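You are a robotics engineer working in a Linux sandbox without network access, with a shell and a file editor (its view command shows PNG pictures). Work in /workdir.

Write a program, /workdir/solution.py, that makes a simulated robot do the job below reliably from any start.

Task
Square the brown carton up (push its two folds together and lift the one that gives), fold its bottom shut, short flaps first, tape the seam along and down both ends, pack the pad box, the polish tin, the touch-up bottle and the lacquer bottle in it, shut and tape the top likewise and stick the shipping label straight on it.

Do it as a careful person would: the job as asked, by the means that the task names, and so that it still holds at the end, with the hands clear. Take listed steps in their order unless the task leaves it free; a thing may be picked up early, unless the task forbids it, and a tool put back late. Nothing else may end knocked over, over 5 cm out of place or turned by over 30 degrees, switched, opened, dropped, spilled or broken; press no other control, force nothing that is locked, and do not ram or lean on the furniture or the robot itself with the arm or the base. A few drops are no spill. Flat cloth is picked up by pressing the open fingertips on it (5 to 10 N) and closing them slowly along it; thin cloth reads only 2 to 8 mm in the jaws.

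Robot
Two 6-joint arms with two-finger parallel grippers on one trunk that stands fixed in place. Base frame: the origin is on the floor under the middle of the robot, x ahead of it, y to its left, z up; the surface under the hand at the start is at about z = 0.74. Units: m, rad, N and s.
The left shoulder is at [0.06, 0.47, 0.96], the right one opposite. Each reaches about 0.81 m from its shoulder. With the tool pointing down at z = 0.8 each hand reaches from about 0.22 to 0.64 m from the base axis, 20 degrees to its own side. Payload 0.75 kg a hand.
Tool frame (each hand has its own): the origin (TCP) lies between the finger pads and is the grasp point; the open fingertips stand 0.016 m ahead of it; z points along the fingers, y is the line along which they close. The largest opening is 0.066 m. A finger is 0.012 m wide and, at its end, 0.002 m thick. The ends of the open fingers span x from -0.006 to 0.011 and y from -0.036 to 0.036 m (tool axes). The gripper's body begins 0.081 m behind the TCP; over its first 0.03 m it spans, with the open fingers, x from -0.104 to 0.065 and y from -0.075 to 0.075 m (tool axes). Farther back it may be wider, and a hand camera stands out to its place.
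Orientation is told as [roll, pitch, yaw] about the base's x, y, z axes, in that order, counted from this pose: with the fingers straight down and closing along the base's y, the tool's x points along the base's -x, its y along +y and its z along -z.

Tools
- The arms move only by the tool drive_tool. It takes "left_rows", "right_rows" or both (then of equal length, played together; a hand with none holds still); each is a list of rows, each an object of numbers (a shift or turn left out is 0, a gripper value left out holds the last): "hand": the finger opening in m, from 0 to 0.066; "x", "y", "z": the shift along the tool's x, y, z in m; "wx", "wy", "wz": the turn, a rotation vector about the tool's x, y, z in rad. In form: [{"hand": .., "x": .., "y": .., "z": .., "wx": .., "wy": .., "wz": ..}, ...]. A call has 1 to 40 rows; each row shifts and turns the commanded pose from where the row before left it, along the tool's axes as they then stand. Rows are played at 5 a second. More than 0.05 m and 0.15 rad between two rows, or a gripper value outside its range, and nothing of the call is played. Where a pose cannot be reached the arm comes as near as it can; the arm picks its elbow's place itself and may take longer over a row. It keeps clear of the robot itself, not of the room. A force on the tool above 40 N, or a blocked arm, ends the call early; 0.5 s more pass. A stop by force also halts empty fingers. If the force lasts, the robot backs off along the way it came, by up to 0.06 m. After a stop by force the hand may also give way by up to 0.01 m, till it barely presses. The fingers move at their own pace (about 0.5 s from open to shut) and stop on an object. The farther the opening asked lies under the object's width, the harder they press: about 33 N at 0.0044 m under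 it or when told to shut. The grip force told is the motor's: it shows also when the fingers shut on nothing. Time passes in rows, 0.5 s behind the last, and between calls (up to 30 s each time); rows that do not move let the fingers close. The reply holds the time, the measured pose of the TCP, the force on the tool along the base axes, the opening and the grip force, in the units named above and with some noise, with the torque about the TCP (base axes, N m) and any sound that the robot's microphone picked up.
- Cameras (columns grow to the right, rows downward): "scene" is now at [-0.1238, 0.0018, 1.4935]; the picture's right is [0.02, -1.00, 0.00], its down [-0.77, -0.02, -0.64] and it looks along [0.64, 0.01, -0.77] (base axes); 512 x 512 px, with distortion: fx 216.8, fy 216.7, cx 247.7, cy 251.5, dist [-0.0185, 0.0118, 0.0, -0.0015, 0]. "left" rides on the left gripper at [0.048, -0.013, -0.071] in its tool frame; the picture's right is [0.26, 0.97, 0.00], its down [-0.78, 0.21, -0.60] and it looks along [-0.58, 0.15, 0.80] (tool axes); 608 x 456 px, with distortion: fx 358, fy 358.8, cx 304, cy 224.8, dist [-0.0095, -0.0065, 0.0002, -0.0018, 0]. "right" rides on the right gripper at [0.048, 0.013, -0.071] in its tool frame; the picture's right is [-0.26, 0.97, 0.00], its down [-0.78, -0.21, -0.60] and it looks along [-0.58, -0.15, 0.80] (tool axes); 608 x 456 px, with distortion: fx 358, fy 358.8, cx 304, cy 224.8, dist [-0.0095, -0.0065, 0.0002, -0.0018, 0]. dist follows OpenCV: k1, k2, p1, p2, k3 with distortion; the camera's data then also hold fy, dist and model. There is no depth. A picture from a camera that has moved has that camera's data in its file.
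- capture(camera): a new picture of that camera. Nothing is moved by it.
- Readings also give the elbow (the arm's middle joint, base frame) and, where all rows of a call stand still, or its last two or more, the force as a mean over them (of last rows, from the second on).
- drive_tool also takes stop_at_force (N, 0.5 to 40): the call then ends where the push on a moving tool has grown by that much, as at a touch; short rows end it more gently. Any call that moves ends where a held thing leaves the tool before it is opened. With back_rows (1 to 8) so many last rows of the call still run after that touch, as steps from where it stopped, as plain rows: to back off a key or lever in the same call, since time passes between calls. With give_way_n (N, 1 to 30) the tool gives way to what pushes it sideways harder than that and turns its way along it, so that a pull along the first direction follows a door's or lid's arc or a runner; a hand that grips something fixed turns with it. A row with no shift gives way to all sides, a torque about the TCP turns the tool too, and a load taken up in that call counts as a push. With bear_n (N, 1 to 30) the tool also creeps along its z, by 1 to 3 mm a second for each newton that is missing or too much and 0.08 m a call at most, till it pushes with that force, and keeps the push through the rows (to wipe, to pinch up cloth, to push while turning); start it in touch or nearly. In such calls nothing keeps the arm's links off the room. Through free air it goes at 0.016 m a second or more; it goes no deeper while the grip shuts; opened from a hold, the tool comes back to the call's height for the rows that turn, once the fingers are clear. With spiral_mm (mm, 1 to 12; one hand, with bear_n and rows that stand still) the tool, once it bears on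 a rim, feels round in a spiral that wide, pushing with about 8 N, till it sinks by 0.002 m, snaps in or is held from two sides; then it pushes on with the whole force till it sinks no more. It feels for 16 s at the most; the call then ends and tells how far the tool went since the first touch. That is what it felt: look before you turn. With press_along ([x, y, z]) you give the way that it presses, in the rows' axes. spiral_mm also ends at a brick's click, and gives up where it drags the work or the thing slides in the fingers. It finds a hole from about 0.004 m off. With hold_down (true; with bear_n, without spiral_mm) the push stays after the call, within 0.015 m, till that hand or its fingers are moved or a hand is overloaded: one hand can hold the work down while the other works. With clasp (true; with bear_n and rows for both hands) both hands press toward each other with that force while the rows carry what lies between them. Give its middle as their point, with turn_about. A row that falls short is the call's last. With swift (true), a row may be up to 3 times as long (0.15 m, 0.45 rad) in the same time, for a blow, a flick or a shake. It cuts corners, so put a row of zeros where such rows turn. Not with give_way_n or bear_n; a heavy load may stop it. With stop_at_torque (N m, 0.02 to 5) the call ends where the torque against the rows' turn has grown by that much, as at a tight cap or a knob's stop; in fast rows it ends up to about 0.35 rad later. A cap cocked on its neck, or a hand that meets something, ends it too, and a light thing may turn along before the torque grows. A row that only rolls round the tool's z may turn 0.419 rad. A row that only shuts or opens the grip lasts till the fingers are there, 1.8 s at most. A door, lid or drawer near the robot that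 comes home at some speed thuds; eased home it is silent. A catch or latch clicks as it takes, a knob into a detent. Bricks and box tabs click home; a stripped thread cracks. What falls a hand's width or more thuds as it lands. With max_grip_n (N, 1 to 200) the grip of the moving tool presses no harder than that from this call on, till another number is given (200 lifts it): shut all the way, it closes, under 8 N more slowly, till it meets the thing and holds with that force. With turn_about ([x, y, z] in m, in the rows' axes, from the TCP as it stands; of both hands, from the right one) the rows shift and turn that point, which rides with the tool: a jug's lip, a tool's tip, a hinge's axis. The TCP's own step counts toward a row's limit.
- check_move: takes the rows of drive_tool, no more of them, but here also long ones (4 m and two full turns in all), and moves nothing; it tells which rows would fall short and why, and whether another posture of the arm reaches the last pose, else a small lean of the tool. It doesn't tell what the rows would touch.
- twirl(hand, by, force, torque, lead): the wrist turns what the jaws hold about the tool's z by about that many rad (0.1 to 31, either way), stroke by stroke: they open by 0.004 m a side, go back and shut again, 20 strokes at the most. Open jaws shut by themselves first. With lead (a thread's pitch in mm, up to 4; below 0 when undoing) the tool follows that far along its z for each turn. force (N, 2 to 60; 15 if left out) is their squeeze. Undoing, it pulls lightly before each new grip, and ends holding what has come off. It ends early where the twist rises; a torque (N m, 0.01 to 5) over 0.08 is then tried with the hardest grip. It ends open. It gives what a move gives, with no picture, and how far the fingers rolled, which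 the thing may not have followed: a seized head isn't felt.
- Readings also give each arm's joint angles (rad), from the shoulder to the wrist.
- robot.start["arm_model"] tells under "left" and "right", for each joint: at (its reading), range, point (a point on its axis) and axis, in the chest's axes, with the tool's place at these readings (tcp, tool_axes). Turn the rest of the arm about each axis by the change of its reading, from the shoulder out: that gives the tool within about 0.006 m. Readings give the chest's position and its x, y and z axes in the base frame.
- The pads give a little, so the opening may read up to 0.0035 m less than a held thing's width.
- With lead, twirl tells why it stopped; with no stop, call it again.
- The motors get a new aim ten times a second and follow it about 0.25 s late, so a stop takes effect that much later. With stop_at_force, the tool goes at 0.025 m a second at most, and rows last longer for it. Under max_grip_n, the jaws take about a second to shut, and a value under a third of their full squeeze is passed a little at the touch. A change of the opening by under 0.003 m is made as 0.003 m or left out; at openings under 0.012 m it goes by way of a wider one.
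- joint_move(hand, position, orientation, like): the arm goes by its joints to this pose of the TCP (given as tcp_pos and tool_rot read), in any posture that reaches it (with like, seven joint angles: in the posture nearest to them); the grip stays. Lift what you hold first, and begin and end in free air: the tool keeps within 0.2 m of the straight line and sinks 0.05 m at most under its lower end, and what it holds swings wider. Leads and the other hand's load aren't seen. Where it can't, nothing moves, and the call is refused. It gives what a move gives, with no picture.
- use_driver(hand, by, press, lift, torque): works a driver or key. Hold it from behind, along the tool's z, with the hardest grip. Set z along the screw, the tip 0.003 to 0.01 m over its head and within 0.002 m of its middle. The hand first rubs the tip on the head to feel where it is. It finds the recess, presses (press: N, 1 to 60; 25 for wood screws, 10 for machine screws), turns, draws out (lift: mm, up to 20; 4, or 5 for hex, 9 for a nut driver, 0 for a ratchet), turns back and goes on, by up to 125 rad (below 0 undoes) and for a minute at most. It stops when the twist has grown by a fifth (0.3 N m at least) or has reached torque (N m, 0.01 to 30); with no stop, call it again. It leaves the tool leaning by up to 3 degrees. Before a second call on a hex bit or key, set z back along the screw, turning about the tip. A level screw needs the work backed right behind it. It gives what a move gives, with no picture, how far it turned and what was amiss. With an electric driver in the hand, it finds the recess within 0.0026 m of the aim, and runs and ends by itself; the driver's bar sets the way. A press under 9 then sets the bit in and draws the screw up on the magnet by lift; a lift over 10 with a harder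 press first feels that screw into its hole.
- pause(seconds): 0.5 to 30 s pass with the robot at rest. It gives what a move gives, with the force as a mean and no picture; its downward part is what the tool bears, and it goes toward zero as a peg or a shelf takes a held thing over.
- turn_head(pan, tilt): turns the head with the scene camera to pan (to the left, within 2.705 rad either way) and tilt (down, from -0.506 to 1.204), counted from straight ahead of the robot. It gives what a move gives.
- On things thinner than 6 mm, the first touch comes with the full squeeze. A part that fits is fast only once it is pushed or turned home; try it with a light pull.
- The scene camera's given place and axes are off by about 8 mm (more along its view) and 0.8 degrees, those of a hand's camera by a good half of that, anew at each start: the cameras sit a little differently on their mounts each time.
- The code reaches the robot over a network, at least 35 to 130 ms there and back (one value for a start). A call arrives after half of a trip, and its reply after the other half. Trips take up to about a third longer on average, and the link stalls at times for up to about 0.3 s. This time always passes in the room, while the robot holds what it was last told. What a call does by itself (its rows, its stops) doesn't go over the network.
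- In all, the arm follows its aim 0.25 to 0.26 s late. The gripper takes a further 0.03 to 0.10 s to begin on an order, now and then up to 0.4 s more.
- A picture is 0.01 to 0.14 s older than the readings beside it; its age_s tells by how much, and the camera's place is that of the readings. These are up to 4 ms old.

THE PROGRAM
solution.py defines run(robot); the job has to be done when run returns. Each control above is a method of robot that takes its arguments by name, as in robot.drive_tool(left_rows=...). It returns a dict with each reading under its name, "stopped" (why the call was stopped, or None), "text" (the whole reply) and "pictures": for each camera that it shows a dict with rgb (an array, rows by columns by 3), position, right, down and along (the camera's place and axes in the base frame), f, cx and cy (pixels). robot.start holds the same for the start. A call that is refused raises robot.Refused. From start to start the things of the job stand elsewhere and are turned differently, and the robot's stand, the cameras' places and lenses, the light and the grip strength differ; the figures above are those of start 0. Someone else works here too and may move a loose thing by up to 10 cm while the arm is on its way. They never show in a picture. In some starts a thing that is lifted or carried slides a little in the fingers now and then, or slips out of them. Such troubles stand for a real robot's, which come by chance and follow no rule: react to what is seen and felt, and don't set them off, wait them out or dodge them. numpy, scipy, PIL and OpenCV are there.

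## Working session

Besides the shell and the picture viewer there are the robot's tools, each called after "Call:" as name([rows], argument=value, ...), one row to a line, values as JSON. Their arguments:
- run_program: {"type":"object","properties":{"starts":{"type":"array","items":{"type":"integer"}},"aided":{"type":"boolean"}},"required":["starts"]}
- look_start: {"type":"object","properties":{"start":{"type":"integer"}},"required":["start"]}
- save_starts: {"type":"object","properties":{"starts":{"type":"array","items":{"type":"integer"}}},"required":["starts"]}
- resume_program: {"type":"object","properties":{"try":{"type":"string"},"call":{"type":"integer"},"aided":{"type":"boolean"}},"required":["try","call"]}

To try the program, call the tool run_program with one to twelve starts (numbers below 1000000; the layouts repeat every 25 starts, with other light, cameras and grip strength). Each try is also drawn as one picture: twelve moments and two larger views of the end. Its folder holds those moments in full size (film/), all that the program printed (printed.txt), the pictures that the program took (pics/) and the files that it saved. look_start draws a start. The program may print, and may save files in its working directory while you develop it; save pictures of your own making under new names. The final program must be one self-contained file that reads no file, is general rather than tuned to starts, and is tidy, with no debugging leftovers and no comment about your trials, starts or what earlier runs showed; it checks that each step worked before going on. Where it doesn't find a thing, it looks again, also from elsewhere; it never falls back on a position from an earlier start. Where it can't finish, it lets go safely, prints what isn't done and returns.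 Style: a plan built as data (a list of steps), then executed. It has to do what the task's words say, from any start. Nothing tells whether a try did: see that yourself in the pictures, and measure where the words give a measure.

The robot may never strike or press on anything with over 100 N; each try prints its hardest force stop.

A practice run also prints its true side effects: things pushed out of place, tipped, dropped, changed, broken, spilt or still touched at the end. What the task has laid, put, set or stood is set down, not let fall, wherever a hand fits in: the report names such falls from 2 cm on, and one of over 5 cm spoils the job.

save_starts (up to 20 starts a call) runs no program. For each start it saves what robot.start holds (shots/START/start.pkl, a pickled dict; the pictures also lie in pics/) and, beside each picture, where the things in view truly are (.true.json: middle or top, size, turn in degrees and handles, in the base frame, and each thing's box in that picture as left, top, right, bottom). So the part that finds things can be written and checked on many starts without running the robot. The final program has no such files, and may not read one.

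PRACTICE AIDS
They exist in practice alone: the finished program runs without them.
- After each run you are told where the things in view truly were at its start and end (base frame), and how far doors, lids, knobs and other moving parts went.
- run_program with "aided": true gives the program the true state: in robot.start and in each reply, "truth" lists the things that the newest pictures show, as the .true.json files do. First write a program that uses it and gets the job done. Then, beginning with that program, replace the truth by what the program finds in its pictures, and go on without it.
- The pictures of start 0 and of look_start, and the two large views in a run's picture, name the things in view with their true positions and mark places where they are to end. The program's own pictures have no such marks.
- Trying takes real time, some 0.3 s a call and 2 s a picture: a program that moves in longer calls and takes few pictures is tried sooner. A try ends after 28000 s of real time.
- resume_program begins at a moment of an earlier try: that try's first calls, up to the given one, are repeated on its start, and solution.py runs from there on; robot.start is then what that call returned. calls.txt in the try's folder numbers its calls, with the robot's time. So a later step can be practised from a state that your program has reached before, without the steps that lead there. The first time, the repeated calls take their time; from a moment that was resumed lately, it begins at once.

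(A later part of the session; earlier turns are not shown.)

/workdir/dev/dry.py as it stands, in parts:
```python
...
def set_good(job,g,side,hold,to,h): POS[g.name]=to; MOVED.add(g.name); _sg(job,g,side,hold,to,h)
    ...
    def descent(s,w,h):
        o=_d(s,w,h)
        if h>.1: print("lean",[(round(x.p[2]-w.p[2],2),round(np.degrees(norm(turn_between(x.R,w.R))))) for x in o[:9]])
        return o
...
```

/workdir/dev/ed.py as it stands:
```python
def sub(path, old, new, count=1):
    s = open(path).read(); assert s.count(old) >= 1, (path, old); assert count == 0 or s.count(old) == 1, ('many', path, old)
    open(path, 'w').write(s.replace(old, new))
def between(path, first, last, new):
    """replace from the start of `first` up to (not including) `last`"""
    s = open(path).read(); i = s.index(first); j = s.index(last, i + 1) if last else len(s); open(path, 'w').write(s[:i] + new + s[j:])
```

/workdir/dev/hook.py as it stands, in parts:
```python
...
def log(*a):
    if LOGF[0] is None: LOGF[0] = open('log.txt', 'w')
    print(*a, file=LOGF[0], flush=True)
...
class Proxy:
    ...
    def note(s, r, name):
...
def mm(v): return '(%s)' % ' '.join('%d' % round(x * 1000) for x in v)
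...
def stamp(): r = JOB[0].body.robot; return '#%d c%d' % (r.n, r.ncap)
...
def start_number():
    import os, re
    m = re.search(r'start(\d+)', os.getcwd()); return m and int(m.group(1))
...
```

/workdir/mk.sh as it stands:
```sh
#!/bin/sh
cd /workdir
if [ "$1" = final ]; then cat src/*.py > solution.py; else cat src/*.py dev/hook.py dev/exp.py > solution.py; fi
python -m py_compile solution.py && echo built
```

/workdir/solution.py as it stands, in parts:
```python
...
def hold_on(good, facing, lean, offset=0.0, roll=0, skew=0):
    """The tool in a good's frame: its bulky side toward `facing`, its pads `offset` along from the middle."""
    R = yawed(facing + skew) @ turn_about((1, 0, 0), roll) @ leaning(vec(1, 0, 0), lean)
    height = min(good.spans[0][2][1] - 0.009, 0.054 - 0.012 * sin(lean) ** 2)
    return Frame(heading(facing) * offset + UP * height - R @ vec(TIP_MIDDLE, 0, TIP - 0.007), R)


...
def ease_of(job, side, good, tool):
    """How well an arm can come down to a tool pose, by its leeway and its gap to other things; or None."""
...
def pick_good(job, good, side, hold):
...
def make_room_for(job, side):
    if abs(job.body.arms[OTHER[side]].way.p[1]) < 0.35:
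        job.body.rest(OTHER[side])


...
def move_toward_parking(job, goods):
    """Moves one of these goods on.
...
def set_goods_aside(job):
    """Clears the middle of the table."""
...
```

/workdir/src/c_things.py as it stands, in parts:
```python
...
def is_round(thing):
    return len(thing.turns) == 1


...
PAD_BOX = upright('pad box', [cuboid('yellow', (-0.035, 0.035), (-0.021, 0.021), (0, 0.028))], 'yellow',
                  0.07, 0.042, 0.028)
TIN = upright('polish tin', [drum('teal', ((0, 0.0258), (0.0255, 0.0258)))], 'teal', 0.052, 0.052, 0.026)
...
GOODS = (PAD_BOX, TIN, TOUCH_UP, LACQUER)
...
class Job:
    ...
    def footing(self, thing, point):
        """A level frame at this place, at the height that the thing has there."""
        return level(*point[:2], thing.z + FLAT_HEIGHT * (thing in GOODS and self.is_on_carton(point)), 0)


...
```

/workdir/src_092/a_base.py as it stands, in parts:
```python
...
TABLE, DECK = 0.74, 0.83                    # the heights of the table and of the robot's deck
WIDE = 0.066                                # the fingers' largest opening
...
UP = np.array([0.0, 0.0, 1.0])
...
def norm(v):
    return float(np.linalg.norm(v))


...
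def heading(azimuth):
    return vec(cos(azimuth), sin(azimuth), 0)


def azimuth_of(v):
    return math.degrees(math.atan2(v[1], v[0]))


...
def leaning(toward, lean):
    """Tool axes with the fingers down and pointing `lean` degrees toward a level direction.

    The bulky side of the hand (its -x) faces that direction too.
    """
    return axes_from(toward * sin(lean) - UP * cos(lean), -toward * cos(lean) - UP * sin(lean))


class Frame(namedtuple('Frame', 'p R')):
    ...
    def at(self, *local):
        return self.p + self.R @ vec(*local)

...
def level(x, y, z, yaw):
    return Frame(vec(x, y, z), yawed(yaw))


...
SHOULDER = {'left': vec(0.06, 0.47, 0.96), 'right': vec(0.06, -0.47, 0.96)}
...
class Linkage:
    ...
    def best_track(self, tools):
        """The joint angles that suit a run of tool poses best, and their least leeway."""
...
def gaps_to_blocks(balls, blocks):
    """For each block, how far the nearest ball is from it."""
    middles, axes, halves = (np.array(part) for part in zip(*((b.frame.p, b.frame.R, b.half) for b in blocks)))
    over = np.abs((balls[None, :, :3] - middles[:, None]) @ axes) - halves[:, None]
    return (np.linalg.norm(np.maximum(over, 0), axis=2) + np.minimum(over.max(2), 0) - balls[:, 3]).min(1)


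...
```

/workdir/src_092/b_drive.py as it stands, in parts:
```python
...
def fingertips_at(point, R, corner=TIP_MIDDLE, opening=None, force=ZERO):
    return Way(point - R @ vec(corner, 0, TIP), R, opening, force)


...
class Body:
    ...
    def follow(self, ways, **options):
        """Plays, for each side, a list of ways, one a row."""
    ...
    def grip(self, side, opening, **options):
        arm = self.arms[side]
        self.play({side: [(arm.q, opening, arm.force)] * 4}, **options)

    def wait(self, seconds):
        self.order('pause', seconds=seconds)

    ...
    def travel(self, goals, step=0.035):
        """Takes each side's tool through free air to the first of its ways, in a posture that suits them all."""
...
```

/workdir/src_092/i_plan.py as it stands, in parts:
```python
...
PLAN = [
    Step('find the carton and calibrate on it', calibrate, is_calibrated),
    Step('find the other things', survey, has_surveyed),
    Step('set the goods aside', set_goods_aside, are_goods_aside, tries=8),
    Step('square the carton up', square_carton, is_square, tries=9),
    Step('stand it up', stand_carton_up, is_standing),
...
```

```bash
cd /workdir && cat > dev/exp.py <<'EOF'
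TRIES = 5
UNTIL = 'set the goods aside'
def lay(job, good, rest):
    spots = [level(*(SHOULDER['right'] + heading(a) * d)[:2], TABLE, a) for a, d in ((5, .5), (-5, .45), (-15, .48), (-25, .45))]
    rnd = np.random.default_rng(start_number() or 0)
    spots = [s for s in spots if all(norm(job.places[o.name].p - s.p) > .1 for o in GOODS if o is not good) and gaps_to_blocks(np.r_[s.p + UP * .01, .06][None], job.body.things['carton']).min() > 0]
    for _ in range(6):
        goals = [[s * level(0, 0, 0, a) * rest] for s in spots for a in rnd.permutation(np.arange(0, 360, 20))]
        frame = job.places[good.name]
        for lean in (48, 54, 40, 60, -40, -50, 30):
            for facing in rnd.permutation(np.arange(0, 360, 30 if is_round(good) else 180)):
                hold = hold_on(good, facing, lean)
                if not ease_of(job, 'right', good, frame * hold): continue
                for s in spots:
                    for a in rnd.permutation(np.arange(0, 360, 20)):
                        for flip in (0, 180):
                            goal = s * level(0, 0, 0, a) * rest * level(0, 0, 0, (facing if is_round(good) else 0) * -1 + flip)
                            if ease_of(job, 'right', good, goal * hold):
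                                log('   LAY', good.name, lean, facing, mm(goal.p), a)
                                make_room_for(job, 'right'); pick_good(job, good, 'right', hold); set_good(job, 'right', goal, 0.06); job.body.grip('right', WIDE); job.body.wait(2)
                                return goal
        move_toward_parking(job, [good])
def knock(job, good):
    body = job.body; f = job.places[good.name]; top = f.at(*good.spot) * (1, 1, 0) + UP * (TABLE + 0.06)
    for push, lean in itertools.product((f.R[:, 1], -f.R[:, 1]), (20, 30, 40)):
        R = leaning(heading(azimuth_of(top - SHOULDER['right'])), lean)
        ways = [fingertips_at(top + push * s, R, opening=0.0) for s in np.linspace(-0.045, 0.02, 7)]
        if body.arms['right'].best_track(ways)[1] > 0.05: break
    down = descent(body.arms['right'], ways[0], 0.06); log('   KNOCK', good.name, azimuth_of(push))
    body.travel({'right': down + ways}); body.follow({'right': down[1:] + ways[1:] + descent(body.arms['right'], ways[-1], 0.06)[::-1]}); body.grip('right', WIDE); body.wait(2)
def aside(job):
    if job.attempt == 0:
        k = start_number() % 3; good = TIN if k == 0 else PAD_BOX
        goal = lay(job, good, good.fallen[0])
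        if k == 2: knock(job, good)
        job.note(good, job.footing(good, goal.p)); job.sure.discard(good.name); log('   ---- recover', stamp())
    set_goods_aside(job)
PLAN[2] = PLAN[2]._replace(action=aside)
_shove = shove
def shove(job, good, side, ways):
    log('   SHOVE', good.name, side, mm(ways[0].p), mm(ways[-1].p), 'lean %d' % np.degrees(np.arccos(-ways[0].R[2, 2]))); _shove(job, good, side, ways)
EOF
./mk.sh; cat dev/sim.py | head -120
```

```text
built
# offline logic test: fake kinematic robot, vision replaced by the truth; reports failures and least gaps per step
import glob,sys,pickle,time,traceback
for f in sorted(glob.glob('/workdir/src/*.py')): exec(compile(open(f).read(),f,'exec'))
exec(open('/workdir/dev/lay.py').read().split("if __name__")[0])
s_=open('/workdir/dev/off.py').read(); exec(s_[s_.index('class Fake'):])
np.set_printoptions(suppress=True,linewidth=200,precision=3)
LEAF=pickle.load(open('/workdir/dev/leaf.pkl','rb'))
def simulate(n):
    seed,n=n,n%25; o=lay(n); F=Fake(startof(n)); job=Job(F); b=job.body; out=[]
    if seed>=25:
        rnd=np.random.default_rng(seed); E=np.load('/workdir/dev/errs.npy'); k=2*rnd.integers(len(E)//2)
        for i,a in enumerate(b.arms.values()): a.errors=E[k+i]
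    T={g.name:level(*o[g.name]['centre'][:2],TABLE,o[g.name]['yaw']) for g in GOODS}
    x=o.get('red tape gun',dict(centre=[.474,.363,.769],yaw=9)); T[GUN.name]=level(*x['centre'],x['yaw'])*level(.1415,-.0505,0,0)
    x=o['shipping label']; T['label']=level(*x['centre'],x['yaw']+90)
    yaw=o['brown carton inside']['yaw']+90; p=vec(*o['brown carton back wall']['centre'])+heading(yaw+90)*.14; T['carton']=level(p[0],p[1],TABLE,yaw)
    G=globals(); G.update(ORIG)
    class V: frame=None
    Eyes.snap=lambda s,c:V(); Eyes.calibrate=lambda s,v,sh,f:(f,.9)
    G['hunt']=lambda job,th,v,**k:[T[th.name]]; G['shows_tape']=lambda *a:True
    G['sighting']=lambda th,v,g,*a:(.9,T[th.name] if norm(T[th.name].p-g.p)<.03 else g)
    def lac(job,shape_for,gs,sp): watch(job,job.carton.place(corners_of(shape_for(*gs[0])).mean(0))); return vec(*gs[0])
    G['look_at_carton']=lac
    G['fit']=lambda v,m,g,*a:Fit(vec(*g),.9,100,0)
    def sg(job,side,frame,h,**k): T[job.held[side][0].name]=frame; ORIG['set_good'](job,side,frame,h,**k); F.held[side]=0
    G['set_good']=sg
    def pg(job,good,side,hold): F.held[side]=good.spans[0][1][1]*2; ORIG['pick_good'](job,good,side,hold)
    G['pick_good']=pg
    def ca(job,good,side,hold,goal): info.append('%s:%s%d'%(good.name[:3],side[0],np.degrees(np.arccos(-hold.R[2,2])))); ORIG['carry'](job,good,side,hold,goal)
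    G['carry']=ca
    def tg(job): F.held['left']=.02; ORIG['take_gun'](job); F.held['left']=0
    G['take_gun']=tg
    def pp(job,l): r=ORIG['plan_pinch'](job,l); info.append('pinch%d/%d'%r); return r
    G['plan_pinch']=pp
    class S(list):
        def __contains__(s,x): return True
    b.sounds=S(); worst={}; info=[]
    leaf=block(level(*LEAF[n][0],LEAF[n][1])*Frame(ZERO,turn_about((0,1,0),27)),(0,.01),(-.21,.21),(0,.297)) if n not in (5,6,13) else block(Frame(vec(.7,0,.74),turn_about((0,1,0),27)),(0,.01),(-.3,.3),(0,.297))
    play=Body.play
    def spy(tracks,**k):
        L=max(map(len,tracks.values())); fn=sys._getframe(2).f_code.co_name
        for i in range(0,L,2):
            balls={s:b.arms[s].balls(*((tracks[s][min(i,len(tracks[s])-1)][:2]) if s in tracks else ())) for s in SIDES}
            names=['deck','foot','foot','post','leaf']+[k for k,bs in b.things.items() if k not in('carton','backdrop','unknown') for _ in bs]; blocks=FIXTURES[1:]+[leaf]+[x for k,bs in b.things.items() if k not in('carton','backdrop','unknown') for x in bs]
            for s in tracks:
                for nm,g in list(zip(names,gaps_to_blocks(balls[s],blocks)))+[('arm',gap_between(*balls.values()))]:
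                    if nm=='foot' or (nm=='label' and b.arms[s].load.balls.size==4) or (nm in (x.name for x in GOODS) and fn in('pick_good','set_good','carry')) or (nm==GUN.name and fn in('take_gun','put_gun_back','glide')) or (nm=='label' and fn=='peel_label'): continue
                    key=(cur[0],s[0],nm[:6])
                    if VERB and g<LIM: print(key,fn,i,L,round(g*1e3),b.arms[s].posture(tracks[s][min(i,len(tracks[s])-1)][0]).tool.p)
                    if g<worst.get(key,LIM): worst[key]=g
        play(b,tracks,**k)
    b.play=spy; cur=['']; t0=time.time()
    for i,st in enumerate(PLAN):
        cur[0]='%d%s'%(i,getattr(st.action,'func',st.action).__name__[:10])
        try: st.action(job); require(st.check(job),'check')
        except Failure as f:
            out.append('FAIL %s: %s @%s'%(cur[0],f,'>'.join('%s:%d'%(x.name,x.lineno) for x in traceback.extract_tb(sys.exc_info()[2])[1:-1]))); break
    return '%2d t=%d cpu=%d %s %s | %s'%(seed,F.t,time.time()-t0,' '.join(info),' '.join(out),' '.join('%s/%s/%s=%d'%(*k,v*1e3) for k,v in worst.items() if not (k[2]=='arm' and v>.0015 or k[0].startswith('18') and k[2]=='label')))
_req=require
def require(c,t): _req(c or 'roller' in t,t)
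LIM=.004; import os; VERB=os.environ.get('VERB')
ORIG={k:globals()[k] for k in('set_good','pick_good','carry','take_gun','plan_pinch')}
if __name__=='__main__':
    from multiprocessing import Pool
    with Pool(2,maxtasksperchild=1) as p:
        for r in p.imap(simulate,[int(a) for a in sys.argv[1:]] or range(25)): print(r,flush=True)
```

```bash
cd /workdir && python - <<'EOF'
exec(open('dev/ed.py').read())
sub('dev/exp.py', "UNTIL = 'set the goods aside'", "UNTIL = 'set the goods aside' if (start_number() or 0) != 110 else 'square the carton up'")
sub('dev/exp.py', "    if job.attempt == 0:", "    if job.attempt == 0 and start_number() >= 200:")
EOF
./mk.sh
```

```text
built
```

Call:
run_program(starts=[107,108,110,201,202,203,204,205,206,207,208,209], aided=true)

```text
start 107: the program ran to its end; ended at 392 s after 231 calls; force stops 0; side effects: none; picture: runs/093_start107/film.png
truly, at the start (base frame, m): pad box middle [0.614, -0.124, 0.754], turned 127.0 degrees; brown carton inside top [0.23, 0.119, 0.813], turned -59.0 degrees; polish tin middle [0.425, -0.23, 0.753], turned 91.0 degrees; touch-up bottle middle [0.42, -0.126, 0.777], turned 38.0 degrees; lacquer bottle middle [0.625, 0.095, 0.777], turned -42.0 degrees; shipping label middle [0.523, 0.243, 0.815], turned -67.0 degrees; brown carton left top flap middle [0.325, 0.21, 0.748], turned to 0.0 degrees (shut 90.0, open 0.0); brown carton front top flap middle [0.343, 0.186, 0.742], turned to 0.0 degrees (shut 90.0, open 0.0); brown carton left wall middle [0.254, 0.168, 0.748], turned to 2.0 degrees (shut 90.0, open 0.0); brown carton back bottom flap middle [0.266, -0.022, 0.751], turned to 0.0 degrees (shut 90.0, open 0.0); brown carton back wall middle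 [0.34, 0.021, 0.751], turned to 178.0 degrees (shut 90.0, open 0.0); brown carton back top flap middle [0.414, 0.065, 0.751], turned to 0.0 degrees (shut 90.0, open 0.0); label feeder middle [0.558, 0.258, 0.777], turned -67.0 degrees; brown carton left bottom flap middle [0.183, 0.126, 0.748], turned to 0.0 degrees (shut 90.0, open 0.0); red tape gun middle [0.408, 0.432, 0.769], turned 6.0 degrees
truly, at the end (base frame, m): pad box middle [0.5, -0.708, 0.754], turned 131.0 degrees; brown carton inside top [0.23, 0.119, 0.813], turned -59.0 degrees; polish tin middle [0.555, -0.491, 0.753], turned 57.0 degrees; touch-up bottle middle [0.538, -0.603, 0.777], turned -22.0 degrees; lacquer bottle middle [0.433, -0.799, 0.777], turned -175.0 degrees; shipping label middle [0.523, 0.243, 0.815], turned -67.0 degrees; red tape gun middle [0.408, 0.432, 0.769], turned 6.0 degrees; brown carton left top flap middle [0.325, 0.21, 0.748], turned to 0.0 degrees (shut 90.0, open 0.0); brown carton front top flap middle [0.343, 0.186, 0.742], turned to 0.0 degrees (shut 90.0, open 0.0); brown carton left wall middle [0.254, 0.168, 0.748], turned to 2.0 degrees (shut 90.0, open 0.0); label feeder middle [0.558, 0.258, 0.777], turned -67.0 degrees; brown carton left bottom flap middle [0.183, 0.126, 0.748], turned to 0.0 degrees (shut 90.0, open 0.0)
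truly, parts that move: brown carton left top flap turns from 90 (shut) to 0 (open) degrees: 0 at the start, 0 to 0 on the way, 0 at the end; brown carton front top flap turns from 90 (shut) to 0 (open) degrees: 0 at the start, 0 to 0 on the way, 0 at the end; brown carton left wall turns from 90 (shut) to 0 (open) degrees: 2 at the start, 2 to 2 on the way, 2 at the end; brown carton back bottom flap turns from 90 (shut) to 0 (open) degrees: 0 at the start, 0 to 0 on the way, 0 at the end; brown carton back wall turns from 90 (shut) to 0 (open) degrees: 178 at the start, 178 to 178 on the way, 178 at the end; brown carton back top flap turns from 90 (shut) to 0 (open) degrees: 0 at the start, 0 to 0 on the way, 0 at the end; brown carton left bottom flap turns from 90 (shut) to 0 (open) degrees: 0 at the start, 0 to 0 on the way, 0 at the end; brown carton front bottom flap turns from 90 (shut) to 0 (open) degrees: 0 at the start, 0 to 0 on the way, 0 at the end
done

start 108: the program ran to its end; ended at 424 s after 247 calls; force stops 0; side effects: none; picture: runs/093_start108/film.png
truly, at the start (base frame, m): brown carton middle [0.363, 0.145, 0.742], turned -90.0 degrees; pad box middle [0.485, -0.175, 0.754], turned -108.0 degrees; brown carton inside top [0.318, 0.145, 0.813], turned -90.0 degrees; polish tin middle [0.621, -0.092, 0.753], turned -137.0 degrees; touch-up bottle middle [0.55, -0.187, 0.777], turned -20.0 degrees; lacquer bottle middle [0.66, 0.127, 0.777], turned 110.0 degrees; shipping label middle [0.576, 0.24, 0.815], turned -90.0 degrees; red tape gun middle [0.406, 0.384, 0.769], turned 2.0 degrees; brown carton left wall middle [0.363, 0.175, 0.748], turned to 2.0 degrees (shut 90.0, open 0.0); brown carton left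 top flap middle [0.445, 0.175, 0.748], turned to 0.0 degrees (shut 90.0, open 0.0); brown carton left bottom flap middle [0.28, 0.175, 0.748], turned to 0.0 degrees (shut 90.0, open 0.0); brown carton front top flap middle [0.449, 0.145, 0.742], turned to 0.0 degrees (shut 90.0, open 0.0); label feeder middle [0.614, 0.24, 0.777], turned -90.0 degrees; brown carton front bottom flap middle [0.277, 0.145, 0.742], turned to 0.0 degrees (shut 90.0, open 0.0); brown carton back wall middle [0.363, 0.005, 0.751], turned to 178.0 degrees (shut 90.0, open 0.0); brown carton back top flap middle [0.449, 0.005, 0.751], turned to 0.0 degrees (shut 90.0, open 0.0)
truly, at the end (base frame, m): pad box middle [0.548, -0.495, 0.754], turned 177.0 degrees; brown carton inside top [0.318, 0.145, 0.813], turned -90.0 degrees; polish tin middle [0.487, -0.708, 0.753], turned 179.0 degrees; touch-up bottle middle [0.531, -0.605, 0.777], turned -66.0 degrees; lacquer bottle middle [0.421, -0.8, 0.777], turned -51.0 degrees; shipping label middle [0.576, 0.24, 0.815], turned -90.0 degrees; red tape gun middle [0.406, 0.384, 0.769], turned 2.0 degrees; brown carton left bottom flap middle [0.28, 0.175, 0.748], turned to 0.0 degrees (shut 90.0, open 0.0); brown carton left wall middle [0.363, 0.175, 0.748], turned to 2.0 degrees (shut 90.0, open 0.0); brown carton front bottom flap middle [0.277, 0.145, 0.742], turned to 0.0 degrees (shut 90.0, open 0.0); brown carton left top flap middle [0.445, 0.175, 0.748], turned to 0.0 degrees (shut 90.0, open 0.0)
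truly, parts that move: brown carton left wall turns from 90 (shut) to 0 (open) degrees: 2 at the start, 2 to 2 on the way, 2 at the end; brown carton left top flap turns from 90 (shut) to 0 (open) degrees: 0 at the start, 0 to 0 on the way, 0 at the end; brown carton left bottom flap turns from 90 (shut) to 0 (open) degrees: 0 at the start, 0 to 0 on the way, 0 at the end; brown carton front top flap turns from 90 (shut) to 0 (open) degrees: 0 at the start, 0 to 0 on the way, 0 at the end; brown carton front bottom flap turns from 90 (shut) to 0 (open) degrees: 0 at the start, 0 to 0 on the way, 0 at the end; brown carton back wall turns from 90 (shut) to 0 (open) degrees: 178 at the start, 178 to 178 on the way, 178 at the end; brown carton back top flap turns from 90 (shut) to 0 (open) degrees: 0 at the start, 0 to 0 on the way, 0 at the end; brown carton back bottom flap turns from 90 (shut) to 0 (open) degrees: 0 at the start, 0 to 0 on the way, 0 at the end
done

start 110: the program ran to its end; ended at 619 s after 336 calls; force stops 1, the hardest at 40 N; side effects: none; picture: runs/093_start110/film.png
truly, at the start (base frame, m): brown carton middle [0.363, 0.145, 0.742], turned -90.0 degrees; pad box middle [0.396, -0.124, 0.754], turned 180.0 degrees; brown carton inside top [0.318, 0.145, 0.813], turned -90.0 degrees; polish tin middle [0.572, 0.136, 0.753], turned -1.0 degrees; touch-up bottle middle [0.575, -0.301, 0.777], turned 51.0 degrees; lacquer bottle middle [0.537, -0.132, 0.777], turned -23.0 degrees; shipping label middle [0.576, 0.24, 0.815], turned -90.0 degrees; brown carton left wall middle [0.363, 0.175, 0.748], turned to 2.0 degrees (shut 90.0, open 0.0); brown carton left top flap middle [0.445, 0.175, 0.748], turned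 to 0.0 degrees (shut 90.0, open 0.0); red tape gun middle [0.407, 0.384, 0.769], turned 2.0 degrees; brown carton front top flap middle [0.449, 0.145, 0.742], turned to 0.0 degrees (shut 90.0, open 0.0); brown carton left bottom flap middle [0.281, 0.175, 0.748], turned to 0.0 degrees (shut 90.0, open 0.0); brown carton front bottom flap middle [0.277, 0.145, 0.742], turned to 0.0 degrees (shut 90.0, open 0.0); brown carton back wall middle [0.363, 0.005, 0.751], turned to 178.0 degrees (shut 90.0, open 0.0); brown carton back bottom flap middle [0.277, 0.005, 0.751], turned to 0.0 degrees (shut 90.0, open 0.0); label feeder middle [0.614, 0.24, 0.777], turned -90.0 degrees
truly, at the end (base frame, m): brown carton middle [0.367, -0.043, 0.742], turned -92.0 degrees; pad box middle [0.553, -0.502, 0.754], turned 17.0 degrees; polish tin middle [0.419, -0.805, 0.753], turned -162.0 degrees; touch-up bottle middle [0.53, -0.613, 0.777], turned 18.0 degrees; lacquer bottle middle [0.488, -0.716, 0.777], turned -81.0 degrees; shipping label middle [0.576, 0.24, 0.815], turned -90.0 degrees; brown carton back bottom flap middle [0.281, -0.034, 0.885], turned to 0.0 degrees (shut 90.0, open 0.0); brown carton back wall middle [0.368, -0.037, 0.885], turned to 87.8 degrees (shut 90.0, open 0.0); brown carton left bottom flap middle [0.289, 0.065, 0.814], turned to -0.0 degrees (shut 90.0, open 0.0); brown carton right bottom flap middle [0.281, -0.138, 0.814], turned to 0.0 degrees (shut 90.0, open 0.0); brown carton right wall middle [0.364, -0.142, 0.814], turned to 92.2 degrees (shut 90.0, open 0.0); brown carton left wall middle [0.372, 0.062, 0.814], turned to 92.2 degrees (shut 90.0, open 0.0); brown carton back top flap middle [0.454, -0.041, 0.885], turned to 0.0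 degrees (shut 90.0, open 0.0); brown carton right top flap middle [0.446, -0.145, 0.814], turned to 0.0 degrees (shut 90.0, open 0.0); brown carton left top flap middle [0.454, 0.058, 0.814], turned to 0.3 degrees (shut 90.0, open 0.0); brown carton front bottom flap middle [0.281, -0.039, 0.742], turned to 0.3 degrees (shut 90.0, open 0.0)
truly, parts that move: brown carton left wall turns from 90 (shut) to 0 (open) degrees: 2 at the start, 2 to 135 on the way, 92.2 at the end; brown carton left top flap turns from 90 (shut) to 0 (open) degrees: 0 at the start, 0 to 0.3 on the way, 0.3 at the end; brown carton front top flap turns from 90 (shut) to 0 (open) degrees: 0 at the start, 0 to 0 on the way, 0 at the end; brown carton left bottom flap turns from 90 (shut) to 0 (open) degrees: 0 at the start, 0 to 0 on the way, -0 at the end; brown carton front bottom flap turns from 90 (shut) to 0 (open) degrees: 0 at the start, 0 to 0.4 on the way, 0.3 at the end; brown carton back wall turns from 90 (shut) to 0 (open) degrees: 178 at the start, 45 to 178 on the way, 87.8 at the end; brown carton back bottom flap turns from 90 (shut) to 0 (open) degrees: 0 at the start, 0 to 0 on the way, 0 at the end; brown carton back top flap turns from 90 (shut) to 0 (open) degrees: 0 at the start, 0 to 0 on the way, 0 at the end
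Trying to square the carton up: stopped in row 5 (right hand): the force on the tool passed its limit at 40 N (the readings are from after the stop); the commanded pose is now the measured one.
done

start 201: the program ran to its end; ended at 423 s after 246 calls; force stops 0; side effects: none; picture: runs/093_start201/film.png
truly, at the start (base frame, m): pad box middle [0.604, 0.056, 0.754], turned 46.0 degrees; brown carton inside top [0.318, 0.145, 0.813], turned -90.0 degrees; polish tin middle [0.437, -0.235, 0.753], turned 12.0 degrees; touch-up bottle middle [0.598, -0.302, 0.777], turned -30.0 degrees; lacquer bottle middle [0.612, -0.198, 0.777], turned -174.0 degrees; shipping label middle [0.576, 0.24, 0.815], turned -90.0 degrees; brown carton left wall middle [0.363, 0.175, 0.748], turned to 2.0 degrees (shut 90.0, open 0.0); brown carton back wall middle [0.363, 0.005, 0.751], turned to 178.0 degrees (shut 90.0, open 0.0); brown carton back bottom flap middle [0.277, 0.005, 0.751], turned to 0.0 degrees (shut 90.0, open 0.0); brown carton left top flap middle [0.445, 0.175, 0.748], turned to 0.0 degrees (shut 90.0, open 0.0); brown carton left bottom flap middle [0.281, 0.175, 0.748], turned to 0.0 degrees (shut 90.0, open 0.0); brown carton back top flap middle [0.449, 0.005, 0.751], turned to 0.0 degrees (shut 90.0, open 0.0); brown carton front top flap middle [0.449, 0.145, 0.742], turned to 0.0 degrees (shut 90.0, open 0.0); brown carton front bottom flap middle [0.277, 0.145, 0.742], turned to 0.0 degrees (shut 90.0, open 0.0); red tape gun middle [0.407, 0.384, 0.769], turned 2.0 degrees; label feeder middle [0.614, 0.24, 0.777], turned -90.0 degrees
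truly, at the end (base frame, m): pad box middle [0.432, -0.803, 0.754], turned -43.0 degrees; brown carton inside top [0.318, 0.145, 0.813], turned -90.0 degrees; polish tin middle [0.563, -0.501, 0.753], turned -107.0 degrees; touch-up bottle middle [0.542, -0.61, 0.777], turned -61.0 degrees; lacquer bottle middle [0.499, -0.711, 0.777], turned 127.0 degrees; shipping label middle [0.576, 0.24, 0.815], turned -90.0 degrees; red tape gun middle [0.407, 0.384, 0.769], turned 2.0 degrees; brown carton left bottom flap middle [0.281, 0.175, 0.748], turned to 0.0 degrees (shut 90.0, open 0.0); brown carton left wall middle [0.363, 0.175, 0.748], turned to 2.0 degrees (shut 90.0, open 0.0); brown carton front bottom flap middle [0.277, 0.145, 0.742], turned to 0.0 degrees (shut 90.0, open 0.0); brown carton left top flap middle [0.445, 0.175, 0.748], turned to 0.0 degrees (shut 90.0, open 0.0); brown carton front top flap middle [0.449, 0.145, 0.742], turned to 0.0 degrees (shut 90.0, open 0.0)
truly, parts that move: brown carton left wall turns from 90 (shut) to 0 (open) degrees: 2 at the start, 2 to 2 on the way, 2 at the end; brown carton back wall turns from 90 (shut) to 0 (open) degrees: 178 at the start, 178 to 178 on the way, 178 at the end; brown carton back bottom flap turns from 90 (shut) to 0 (open) degrees: 0 at the start, 0 to 0 on the way, 0 at the end; brown carton left top flap turns from 90 (shut) to 0 (open) degrees: 0 at the start, 0 to 0 on the way, 0 at the end; brown carton left bottom flap turns from 90 (shut) to 0 (open) degrees: 0 at the start, 0 to 0 on the way, 0 at the end; brown carton back top flap turns from 90 (shut) to 0 (open) degrees: 0 at the start, 0 to 0 on the way, 0 at the end; brown carton front top flap turns from 90 (shut) to 0 (open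) degrees: 0 at the start, 0 to 0 on the way, 0 at the end; brown carton front bottom flap turns from 90 (shut) to 0 (open) degrees: 0 at the start, 0 to 0 on the way, 0 at the end
done

start 202: the program ran to its end; ended at 472 s after 271 calls; force stops 0; side effects: none; picture: runs/093_start202/film.png
truly, at the start (base frame, m): brown carton middle [0.359, 0.084, 0.742], turned -109.0 degrees; pad box middle [0.601, -0.129, 0.754], turned -170.0 degrees; brown carton inside top [0.317, 0.098, 0.813], turned -109.0 degrees; polish tin middle [0.481, -0.236, 0.753], turned 7.0 degrees; touch-up bottle middle [0.594, -0.033, 0.777], turned 13.0 degrees; lacquer bottle middle [0.526, -0.047, 0.777], turned -132.0 degrees; shipping label middle [0.578, 0.234, 0.815], turned -75.0 degrees; brown carton back wall middle [0.313, -0.048, 0.751], turned to 178.0 degrees (shut 90.0, open 0.0); brown carton back top flap middle [0.395, -0.077, 0.751], turned to 0.0 degrees (shut 90.0, open 0.0); brown carton back bottom flap middle [0.232, -0.02, 0.751], turned to 0.0 degrees (shut 90.0, open 0.0); brown carton left bottom flap middle [0.292, 0.139, 0.748], turned to 0.0 degrees (shut 90.0, open 0.0); brown carton left wall middle [0.369, 0.112, 0.748], turned to 2.0 degrees (shut 90.0, open 0.0); brown carton front bottom flap middle [0.278, 0.112, 0.742], turned to 0.0 degrees (shut 90.0, open 0.0); brown carton front top flap middle [0.441, 0.055, 0.742], turned to 0.0 degrees (shut 90.0, open 0.0); brown carton left top flap middle [0.447, 0.085, 0.748], turned to 0.0 degrees (shut 90.0, open 0.0); red tape gun middle [0.415, 0.418, 0.769], turned -5.0 degrees
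truly, at the end (base frame, m): pad box middle [0.559, -0.493, 0.754], turned 158.0 degrees; brown carton inside top [0.317, 0.098, 0.813], turned -109.0 degrees; polish tin middle [0.538, -0.604, 0.753], turned -40.0 degrees; touch-up bottle middle [0.434, -0.803, 0.777], turned -73.0 degrees; lacquer bottle middle [0.497, -0.71, 0.777], turned 154.0 degrees; shipping label middle [0.578, 0.234, 0.815], turned -75.0 degrees; red tape gun middle [0.415, 0.418, 0.769], turned -5.0 degrees; brown carton left bottom flap middle [0.292, 0.139, 0.748], turned to 0.0 degrees (shut 90.0, open 0.0); brown carton left wall middle [0.369, 0.112, 0.748], turned to 2.0 degrees (shut 90.0, open 0.0); label feeder middle [0.615, 0.244, 0.777], turned -75.0 degrees; brown carton front bottom flap middle [0.278, 0.112, 0.742], turned to 0.0 degrees (shut 90.0, open 0.0); brown carton left top flap middle [0.447, 0.085, 0.748], turned to 0.0 degrees (shut 90.0, open 0.0); brown carton back top flap middle [0.395, -0.077, 0.751], turned to 0.0 degrees (shut 90.0, open 0.0)
truly, parts that move: brown carton back wall turns from 90 (shut) to 0 (open) degrees: 178 at the start, 178 to 178 on the way, 178 at the end; brown carton back top flap turns from 90 (shut) to 0 (open) degrees: 0 at the start, 0 to 0 on the way, 0 at the end; brown carton back bottom flap turns from 90 (shut) to 0 (open) degrees: 0 at the start, 0 to 0 on the way, 0 at the end; brown carton left bottom flap turns from 90 (shut) to 0 (open) degrees: 0 at the start, 0 to 0 on the way, 0 at the end; brown carton left wall turns from 90 (shut) to 0 (open) degrees: 2 at the start, 2 to 2 on the way, 2 at the end; brown carton front bottom flap turns from 90 (shut) to 0 (open) degrees: 0 at the start, 0 to 0 on the way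, 0 at the end; brown carton front top flap turns from 90 (shut) to 0 (open) degrees: 0 at the start, 0 to 0 on the way, 0 at the end; brown carton left top flap turns from 90 (shut) to 0 (open) degrees: 0 at the start, 0 to 0 on the way, 0 at the end
done

start 203: the program ran to its end; ended at 752 s after 416 calls; force stops 0; side effects: none; picture: runs/093_start203/film.png
truly, at the start (base frame, m): brown carton middle [0.418, 0.171, 0.742], turned -76.0 degrees; pad box middle [0.621, 0.196, 0.754], turned -136.0 degrees; brown carton inside top [0.374, 0.161, 0.813], turned -76.0 degrees; polish tin middle [0.641, -0.115, 0.753], turned -149.0 degrees; touch-up bottle middle [0.629, 0.121, 0.777], turned 172.0 degrees; lacquer bottle middle [0.724, 0.237, 0.777], turned 172.0 degrees; shipping label middle [0.603, 0.339, 0.815], turned -78.0 degrees; brown carton left bottom flap middle [0.331, 0.181, 0.748], turned to 0.0 degrees (shut 90.0, open 0.0); brown carton left wall middle [0.411, 0.201, 0.748], turned to 2.0 degrees (shut 90.0, open 0.0); brown carton front bottom flap middle [0.334, 0.151, 0.742], turned to 0.0 degrees (shut 90.0, open 0.0); brown carton left top flap middle [0.491, 0.22, 0.748], turned to 0.0 degrees (shut 90.0, open 0.0); brown carton front top flap middle [0.502, 0.192, 0.742], turned to 0.0 degrees (shut 90.0, open 0.0); brown carton back bottom flap middle [0.367, 0.015, 0.751], turned to 0.0 degrees (shut 90.0, open 0.0); brown carton back wall middle [0.451, 0.035, 0.751], turned to 178.0 degrees (shut 90.0, open 0.0); red tape gun middle [0.432, 0.528, 0.769], turned -3.0 degrees; brown carton back top flap middle [0.535, 0.056, 0.751], turned to 0.0 degrees (shut 90.0, open 0.0)
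truly, at the end (base frame, m): pad box middle [0.555, -0.493, 0.754], turned 177.0 degrees; brown carton inside top [0.374, 0.161, 0.813], turned -76.0 degrees; polish tin middle [0.541, -0.604, 0.753], turned 153.0 degrees; touch-up bottle middle [0.438, -0.804, 0.777], turned -11.0 degrees; lacquer bottle middle [0.501, -0.711, 0.777], turned 43.0 degrees; shipping label middle [0.603, 0.339, 0.815], turned -78.0 degrees; red tape gun middle [0.432, 0.528, 0.769], turned -3.0 degrees; brown carton left bottom flap middle [0.331, 0.181, 0.748], turned to 0.0 degrees (shut 90.0, open 0.0); brown carton left wall middle [0.411, 0.201, 0.748], turned to 2.0 degrees (shut 90.0, open 0.0); brown carton left top flap middle [0.491, 0.22, 0.748], turned to 0.0 degrees (shut 90.0, open 0.0); brown carton front bottom flap middle [0.334, 0.151, 0.742], turned to 0.0 degrees (shut 90.0, open 0.0)
truly, parts that move: brown carton left bottom flap turns from 90 (shut) to 0 (open) degrees: 0 at the start, 0 to 0 on the way, 0 at the end; brown carton left wall turns from 90 (shut) to 0 (open) degrees: 2 at the start, 2 to 2 on the way, 2 at the end; brown carton front bottom flap turns from 90 (shut) to 0 (open) degrees: 0 at the start, 0 to 0 on the way, 0 at the end; brown carton left top flap turns from 90 (shut) to 0 (open) degrees: 0 at the start, 0 to 0 on the way, 0 at the end; brown carton front top flap turns from 90 (shut) to 0 (open) degrees: 0 at the start, 0 to 0 on the way, 0 at the end; brown carton back bottom flap turns from 90 (shut) to 0 (open) degrees: 0 at the start, 0 to 0 on the way, 0 at the end; brown carton back wall turns from 90 (shut) to 0 (open) degrees: 178 at the start, 178 to 178 on the way, 178 at the end; brown carton back top flap turns from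 90 (shut) to 0 (open) degrees: 0 at the start, 0 to 0 on the way, 0 at the end
Trying to set the goods aside: stopped in row 27 (right hand): the held thing left the tool; the commanded pose is now the measured one.
Trying to set the goods aside: the touch-up bottle is not where it was.
Trying to set the goods aside: the touch-up bottle is not where it was.
done

start 204: the program ran to its end; ended at 443 s after 256 calls; force stops 0; side effects: none; picture: runs/093_start204/film.png
truly, at the start (base frame, m): brown carton middle [0.421, 0.178, 0.742], turned -88.0 degrees; pad box middle [0.663, 0.112, 0.754], turned 16.0 degrees; brown carton inside top [0.376, 0.176, 0.813], turned -88.0 degrees; polish tin middle [0.466, -0.13, 0.753], turned 111.0 degrees; touch-up bottle middle [0.584, -0.066, 0.777], turned 57.0 degrees; lacquer bottle middle [0.611, -0.223, 0.777], turned -180.0 degrees; shipping label middle [0.643, 0.222, 0.815], turned -72.0 degrees; red tape gun middle [0.43, 0.409, 0.769], turned -5.0 degrees; brown carton left wall middle [0.42, 0.208, 0.748], turned to 2.0 degrees (shut 90.0, open 0.0); brown carton left top flap middle [0.502, 0.211, 0.748], turned to 0.0 degrees (shut 90.0, open 0.0); brown carton left bottom flap middle [0.337, 0.205, 0.748], turned to 0.0 degrees (shut 90.0, open 0.0); brown carton front top flap middle [0.507, 0.181, 0.742], turned to 0.0 degrees (shut 90.0, open 0.0); brown carton front bottom flap middle [0.335, 0.175, 0.742], turned to 0.0 degrees (shut 90.0, open 0.0); label feeder middle [0.679, 0.234, 0.777], turned -72.0 degrees; brown carton back wall middle [0.426, 0.038, 0.751], turned to 178.0 degrees (shut 90.0, open 0.0); brown carton back top flap middle [0.512, 0.041, 0.751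], turned to 0.0 degrees (shut 90.0, open 0.0)
truly, at the end (base frame, m): brown carton middle [0.421, 0.178, 0.742], turned -88.0 degrees; pad box middle [0.437, -0.804, 0.754], turned -41.0 degrees; brown carton inside top [0.376, 0.176, 0.813], turned -88.0 degrees; polish tin middle [0.563, -0.493, 0.753], turned 39.0 degrees; touch-up bottle middle [0.501, -0.709, 0.777], turned -2.0 degrees; lacquer bottle middle [0.541, -0.604, 0.777], turned 134.0 degrees; shipping label middle [0.643, 0.222, 0.815], turned -72.0 degrees; red tape gun middle [0.43, 0.409, 0.769], turned -5.0 degrees; brown carton left bottom flap middle [0.337, 0.205, 0.748], turned to 0.0 degrees (shut 90.0, open 0.0); brown carton left wall middle [0.42, 0.208, 0.748], turned to 2.0 degrees (shut 90.0, open 0.0); brown carton front bottom flap middle [0.335, 0.175, 0.742], turned to 0.0 degrees (shut 90.0, open 0.0); brown carton left top flap middle [0.502, 0.211, 0.748], turned to 0.0 degrees (shut 90.0, open 0.0)
truly, parts that move: brown carton left wall turns from 90 (shut) to 0 (open) degrees: 2 at the start, 2 to 2 on the way, 2 at the end; brown carton left top flap turns from 90 (shut) to 0 (open) degrees: 0 at the start, 0 to 0 on the way, 0 at the end; brown carton left bottom flap turns from 90 (shut) to 0 (open) degrees: 0 at the start, 0 to 0 on the way, 0 at the end; brown carton front top flap turns from 90 (shut) to 0 (open) degrees: 0 at the start, 0 to 0 on the way, 0 at the end; brown carton front bottom flap turns from 90 (shut) to 0 (open) degrees: 0 at the start, 0 to 0 on the way, 0 at the end; brown carton back wall turns from 90 (shut) to 0 (open) degrees: 178 at the start, 178 to 178 on the way, 178 at the end; brown carton back top flap turns from 90 (shut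) to 0 (open) degrees: 0 at the start, 0 to 0 on the way, 0 at the end; brown carton back bottom flap turns from 90 (shut) to 0 (open) degrees: 0 at the start, 0 to 0 on the way, 0 at the end
done

start 205: the program ran to its end; ended at 502 s after 286 calls; force stops 0; side effects: none; picture: runs/093_start205/film.png
truly, at the start (base frame, m): brown carton middle [0.362, 0.088, 0.742], turned -111.0 degrees; pad box middle [0.567, 0.01, 0.754], turned -117.0 degrees; brown carton inside top [0.32, 0.104, 0.813], turned -111.0 degrees; polish tin middle [0.484, -0.112, 0.753], turned -166.0 degrees; touch-up bottle middle [0.558, 0.118, 0.777], turned 62.0 degrees; lacquer bottle middle [0.498, -0.198, 0.777], turned -92.0 degrees; shipping label middle [0.544, 0.239, 0.815], turned -92.0 degrees; brown carton back wall middle [0.312, -0.042, 0.751], turned to 178.0 degrees (shut 90.0, open 0.0); brown carton back top flap middle [0.393, -0.073, 0.751], turned to 0.0 degrees (shut 90.0, open 0.0); brown carton back bottom flap middle [0.231, -0.011, 0.751], turned to 0.0 degrees (shut 90.0, open 0.0); brown carton front top flap middle [0.443, 0.057, 0.742], turned to 0.0 degrees (shut 90.0, open 0.0); brown carton left bottom flap middle [0.296, 0.146, 0.748], turned to 0.0 degrees (shut 90.0, open 0.0); brown carton left wall middle [0.373, 0.116, 0.748], turned to 2.0 degrees (shut 90.0, open 0.0); brown carton left top flap middle [0.45, 0.087, 0.748], turned to 0.0 degrees (shut 90.0, open 0.0); red tape gun middle [0.407, 0.384, 0.769], turned 2.0 degrees; brown carton front bottom flap middle [0.281, 0.119, 0.742], turned to 0.0 degrees (shut 90.0, open 0.0)
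truly, at the end (base frame, m): pad box middle [0.553, -0.495, 0.754], turned 177.0 degrees; brown carton inside top [0.32, 0.104, 0.813], turned -111.0 degrees; polish tin middle [0.49, -0.714, 0.753], turned 165.0 degrees; touch-up bottle middle [0.423, -0.803, 0.777], turned -55.0 degrees; lacquer bottle middle [0.533, -0.609, 0.777], turned -139.0 degrees; shipping label middle [0.544, 0.239, 0.815], turned -92.0 degrees; red tape gun middle [0.407, 0.384, 0.769], turned 2.0 degrees; brown carton left bottom flap middle [0.296, 0.146, 0.748], turned to 0.0 degrees (shut 90.0, open 0.0); brown carton front bottom flap middle [0.281, 0.119, 0.742], turned to 0.0 degrees (shut 90.0, open 0.0); brown carton back top flap middle [0.393, -0.073, 0.751], turned to 0.0 degrees (shut 90.0, open 0.0); brown carton left wall middle [0.373, 0.116, 0.748], turned to 2.0 degrees (shut 90.0, open 0.0); label feeder middle [0.582, 0.237, 0.777], turned -92.0 degrees
truly, parts that move: brown carton back wall turns from 90 (shut) to 0 (open) degrees: 178 at the start, 178 to 178 on the way, 178 at the end; brown carton back top flap turns from 90 (shut) to 0 (open) degrees: 0 at the start, 0 to 0 on the way, 0 at the end; brown carton back bottom flap turns from 90 (shut) to 0 (open) degrees: 0 at the start, 0 to 0 on the way, 0 at the end; brown carton front top flap turns from 90 (shut) to 0 (open) degrees: 0 at the start, 0 to 0 on the way, 0 at the end; brown carton left bottom flap turns from 90 (shut) to 0 (open) degrees: 0 at the start, 0 to 0 on the way, 0 at the end; brown carton left wall turns from 90 (shut) to 0 (open) degrees: 2 at the start, 2 to 2 on the way, 2 at the end; brown carton left top flap turns from 90 (shut) to 0 (open) degrees: 0 at the start, 0 to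 0 on the way, 0 at the end; brown carton front bottom flap turns from 90 (shut) to 0 (open) degrees: 0 at the start, 0 to 0 on the way, 0 at the end
done

start 206: the program ran to its end; ended at 1933 s after 947 calls; force stops 0; side effects: none; picture: runs/093_start206/film.png
truly, at the start (base frame, m): pad box middle [0.577, -0.075, 0.754], turned -78.0 degrees; brown carton inside top [0.252, 0.062, 0.813], turned -77.0 degrees; polish tin middle [0.518, -0.169, 0.753], turned 170.0 degrees; touch-up bottle middle [0.585, -0.263, 0.777], turned -125.0 degrees; lacquer bottle middle [0.496, -0.049, 0.777], turned -3.0 degrees; shipping label middle [0.537, 0.104, 0.815], turned -78.0 degrees; brown carton back wall middle [0.328, -0.063, 0.751], turned to 178.0 degrees (shut 90.0, open 0.0); brown carton back bottom flap middle [0.244, -0.083, 0.751], turned to 0.0 degrees (shut 90.0, open 0.0); brown carton back top flap middle [0.412, -0.043, 0.751], turned to 0.0 degrees (shut 90.0, open 0.0); brown carton left wall middle [0.288, 0.102, 0.748], turned to 2.0 degrees (shut 90.0, open 0.0); brown carton front top flap middle [0.379, 0.093, 0.742], turned to 0.0 degrees (shut 90.0, open 0.0); brown carton left bottom flap middle [0.208, 0.083, 0.748], turned to 0.0 degrees (shut 90.0, open 0.0); brown carton left top flap middle [0.369, 0.121, 0.748], turned to 0.0 degrees (shut 90.0, open 0.0); label feeder middle [0.574, 0.111, 0.777], turned -78.0 degrees
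truly, at the end (base frame, m): pad box middle [0.328, -0.233, 0.761], turned 33.0 degrees; brown carton inside top [0.252, 0.062, 0.813], turned -77.0 degrees; polish tin middle [0.534, -0.613, 0.753], turned 139.0 degrees; touch-up bottle middle [0.49, -0.714, 0.777], turned 176.0 degrees; lacquer bottle middle [0.426, -0.807, 0.777], turned -97.0 degrees; shipping label middle [0.537, 0.104, 0.815], turned -78.0 degrees; brown carton right bottom flap middle [0.255, -0.112, 0.744], turned to -0.0 degrees (shut 90.0, open 0.0); brown carton right wall middle [0.335, -0.093, 0.744], turned to 2.0 degrees (shut 90.0, open 0.0); brown carton back bottom flap middle [0.244, -0.083, 0.751], turned to 0.0 degrees (shut 90.0, open 0.0); brown carton back wall middle [0.328, -0.063, 0.751], turned to 178.0 degrees (shut 90.0, open 0.0); brown carton right top flap middle [0.415, -0.073, 0.744], turned to -0.0 degrees (shut 90.0, open 0.0); brown carton back top flap middle [0.412, -0.043, 0.751], turned to 0.0 degrees (shut 90.0, open 0.0); red tape gun middle [0.522, 0.345, 0.769], turned -5.0 degrees; brown carton left top flap middle [0.369, 0.121, 0.748], turned to 0.0 degrees (shut 90.0, open 0.0); brown carton left wall middle [0.288, 0.102, 0.748], turned to 2.0 degrees (shut 90.0, open 0.0); brown carton left bottom flap middle [0.208, 0.083, 0.748], turned to 0.0 degrees (shut 90.0, open 0.0)
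truly, parts that move: brown carton back wall turns from 90 (shut) to 0 (open) degrees: 178 at the start, 178 to 178 on the way, 178 at the end; brown carton back bottom flap turns from 90 (shut) to 0 (open) degrees: 0 at the start, 0 to 0 on the way, 0 at the end; brown carton back top flap turns from 90 (shut) to 0 (open) degrees: 0 at the start, 0 to 0 on the way, 0 at the end; brown carton left wall turns from 90 (shut) to 0 (open) degrees: 2 at the start, 2 to 2 on the way, 2 at the end; brown carton front top flap turns from 90 (shut) to 0 (open) degrees: 0 at the start, 0 to 0 on the way, 0 at the end; brown carton left bottom flap turns from 90 (shut) to 0 (open) degrees: 0 at the start, 0 to 0 on the way, 0 at the end; brown carton left top flap turns from 90 (shut) to 0 (open) degrees: 0 at the start, 0 to 0 on the way, 0 at the end; brown carton front bottom flap turns from 90 (shut) to 0 (open) degrees: 0 at the start, 0 to 0 on the way, 0 at the end
Not done: set the goods aside

start 207: the program ran to its end; ended at 453 s after 272 calls; force stops 0; side effects: none; picture: runs/093_start207/film.png
truly, at the start (base frame, m): pad box middle [0.614, -0.124, 0.754], turned 127.0 degrees; brown carton inside top [0.23, 0.119, 0.813], turned -59.0 degrees; polish tin middle [0.425, -0.23, 0.753], turned 91.0 degrees; touch-up bottle middle [0.42, -0.126, 0.777], turned 38.0 degrees; lacquer bottle middle [0.625, 0.095, 0.777], turned -42.0 degrees; shipping label middle [0.523, 0.243, 0.815], turned -67.0 degrees; brown carton back bottom flap middle [0.266, -0.022, 0.751], turned to 0.0 degrees (shut 90.0, open 0.0); brown carton left wall middle [0.254, 0.168, 0.748], turned to 2.0 degrees (shut 90.0, open 0.0); brown carton back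 wall middle [0.34, 0.021, 0.751], turned to 178.0 degrees (shut 90.0, open 0.0); brown carton left bottom flap middle [0.183, 0.126, 0.748], turned to 0.0 degrees (shut 90.0, open 0.0); brown carton left top flap middle [0.325, 0.21, 0.748], turned to 0.0 degrees (shut 90.0, open 0.0); brown carton front top flap middle [0.343, 0.186, 0.742], turned to 0.0 degrees (shut 90.0, open 0.0); brown carton back top flap middle [0.414, 0.065, 0.751], turned to 0.0 degrees (shut 90.0, open 0.0)
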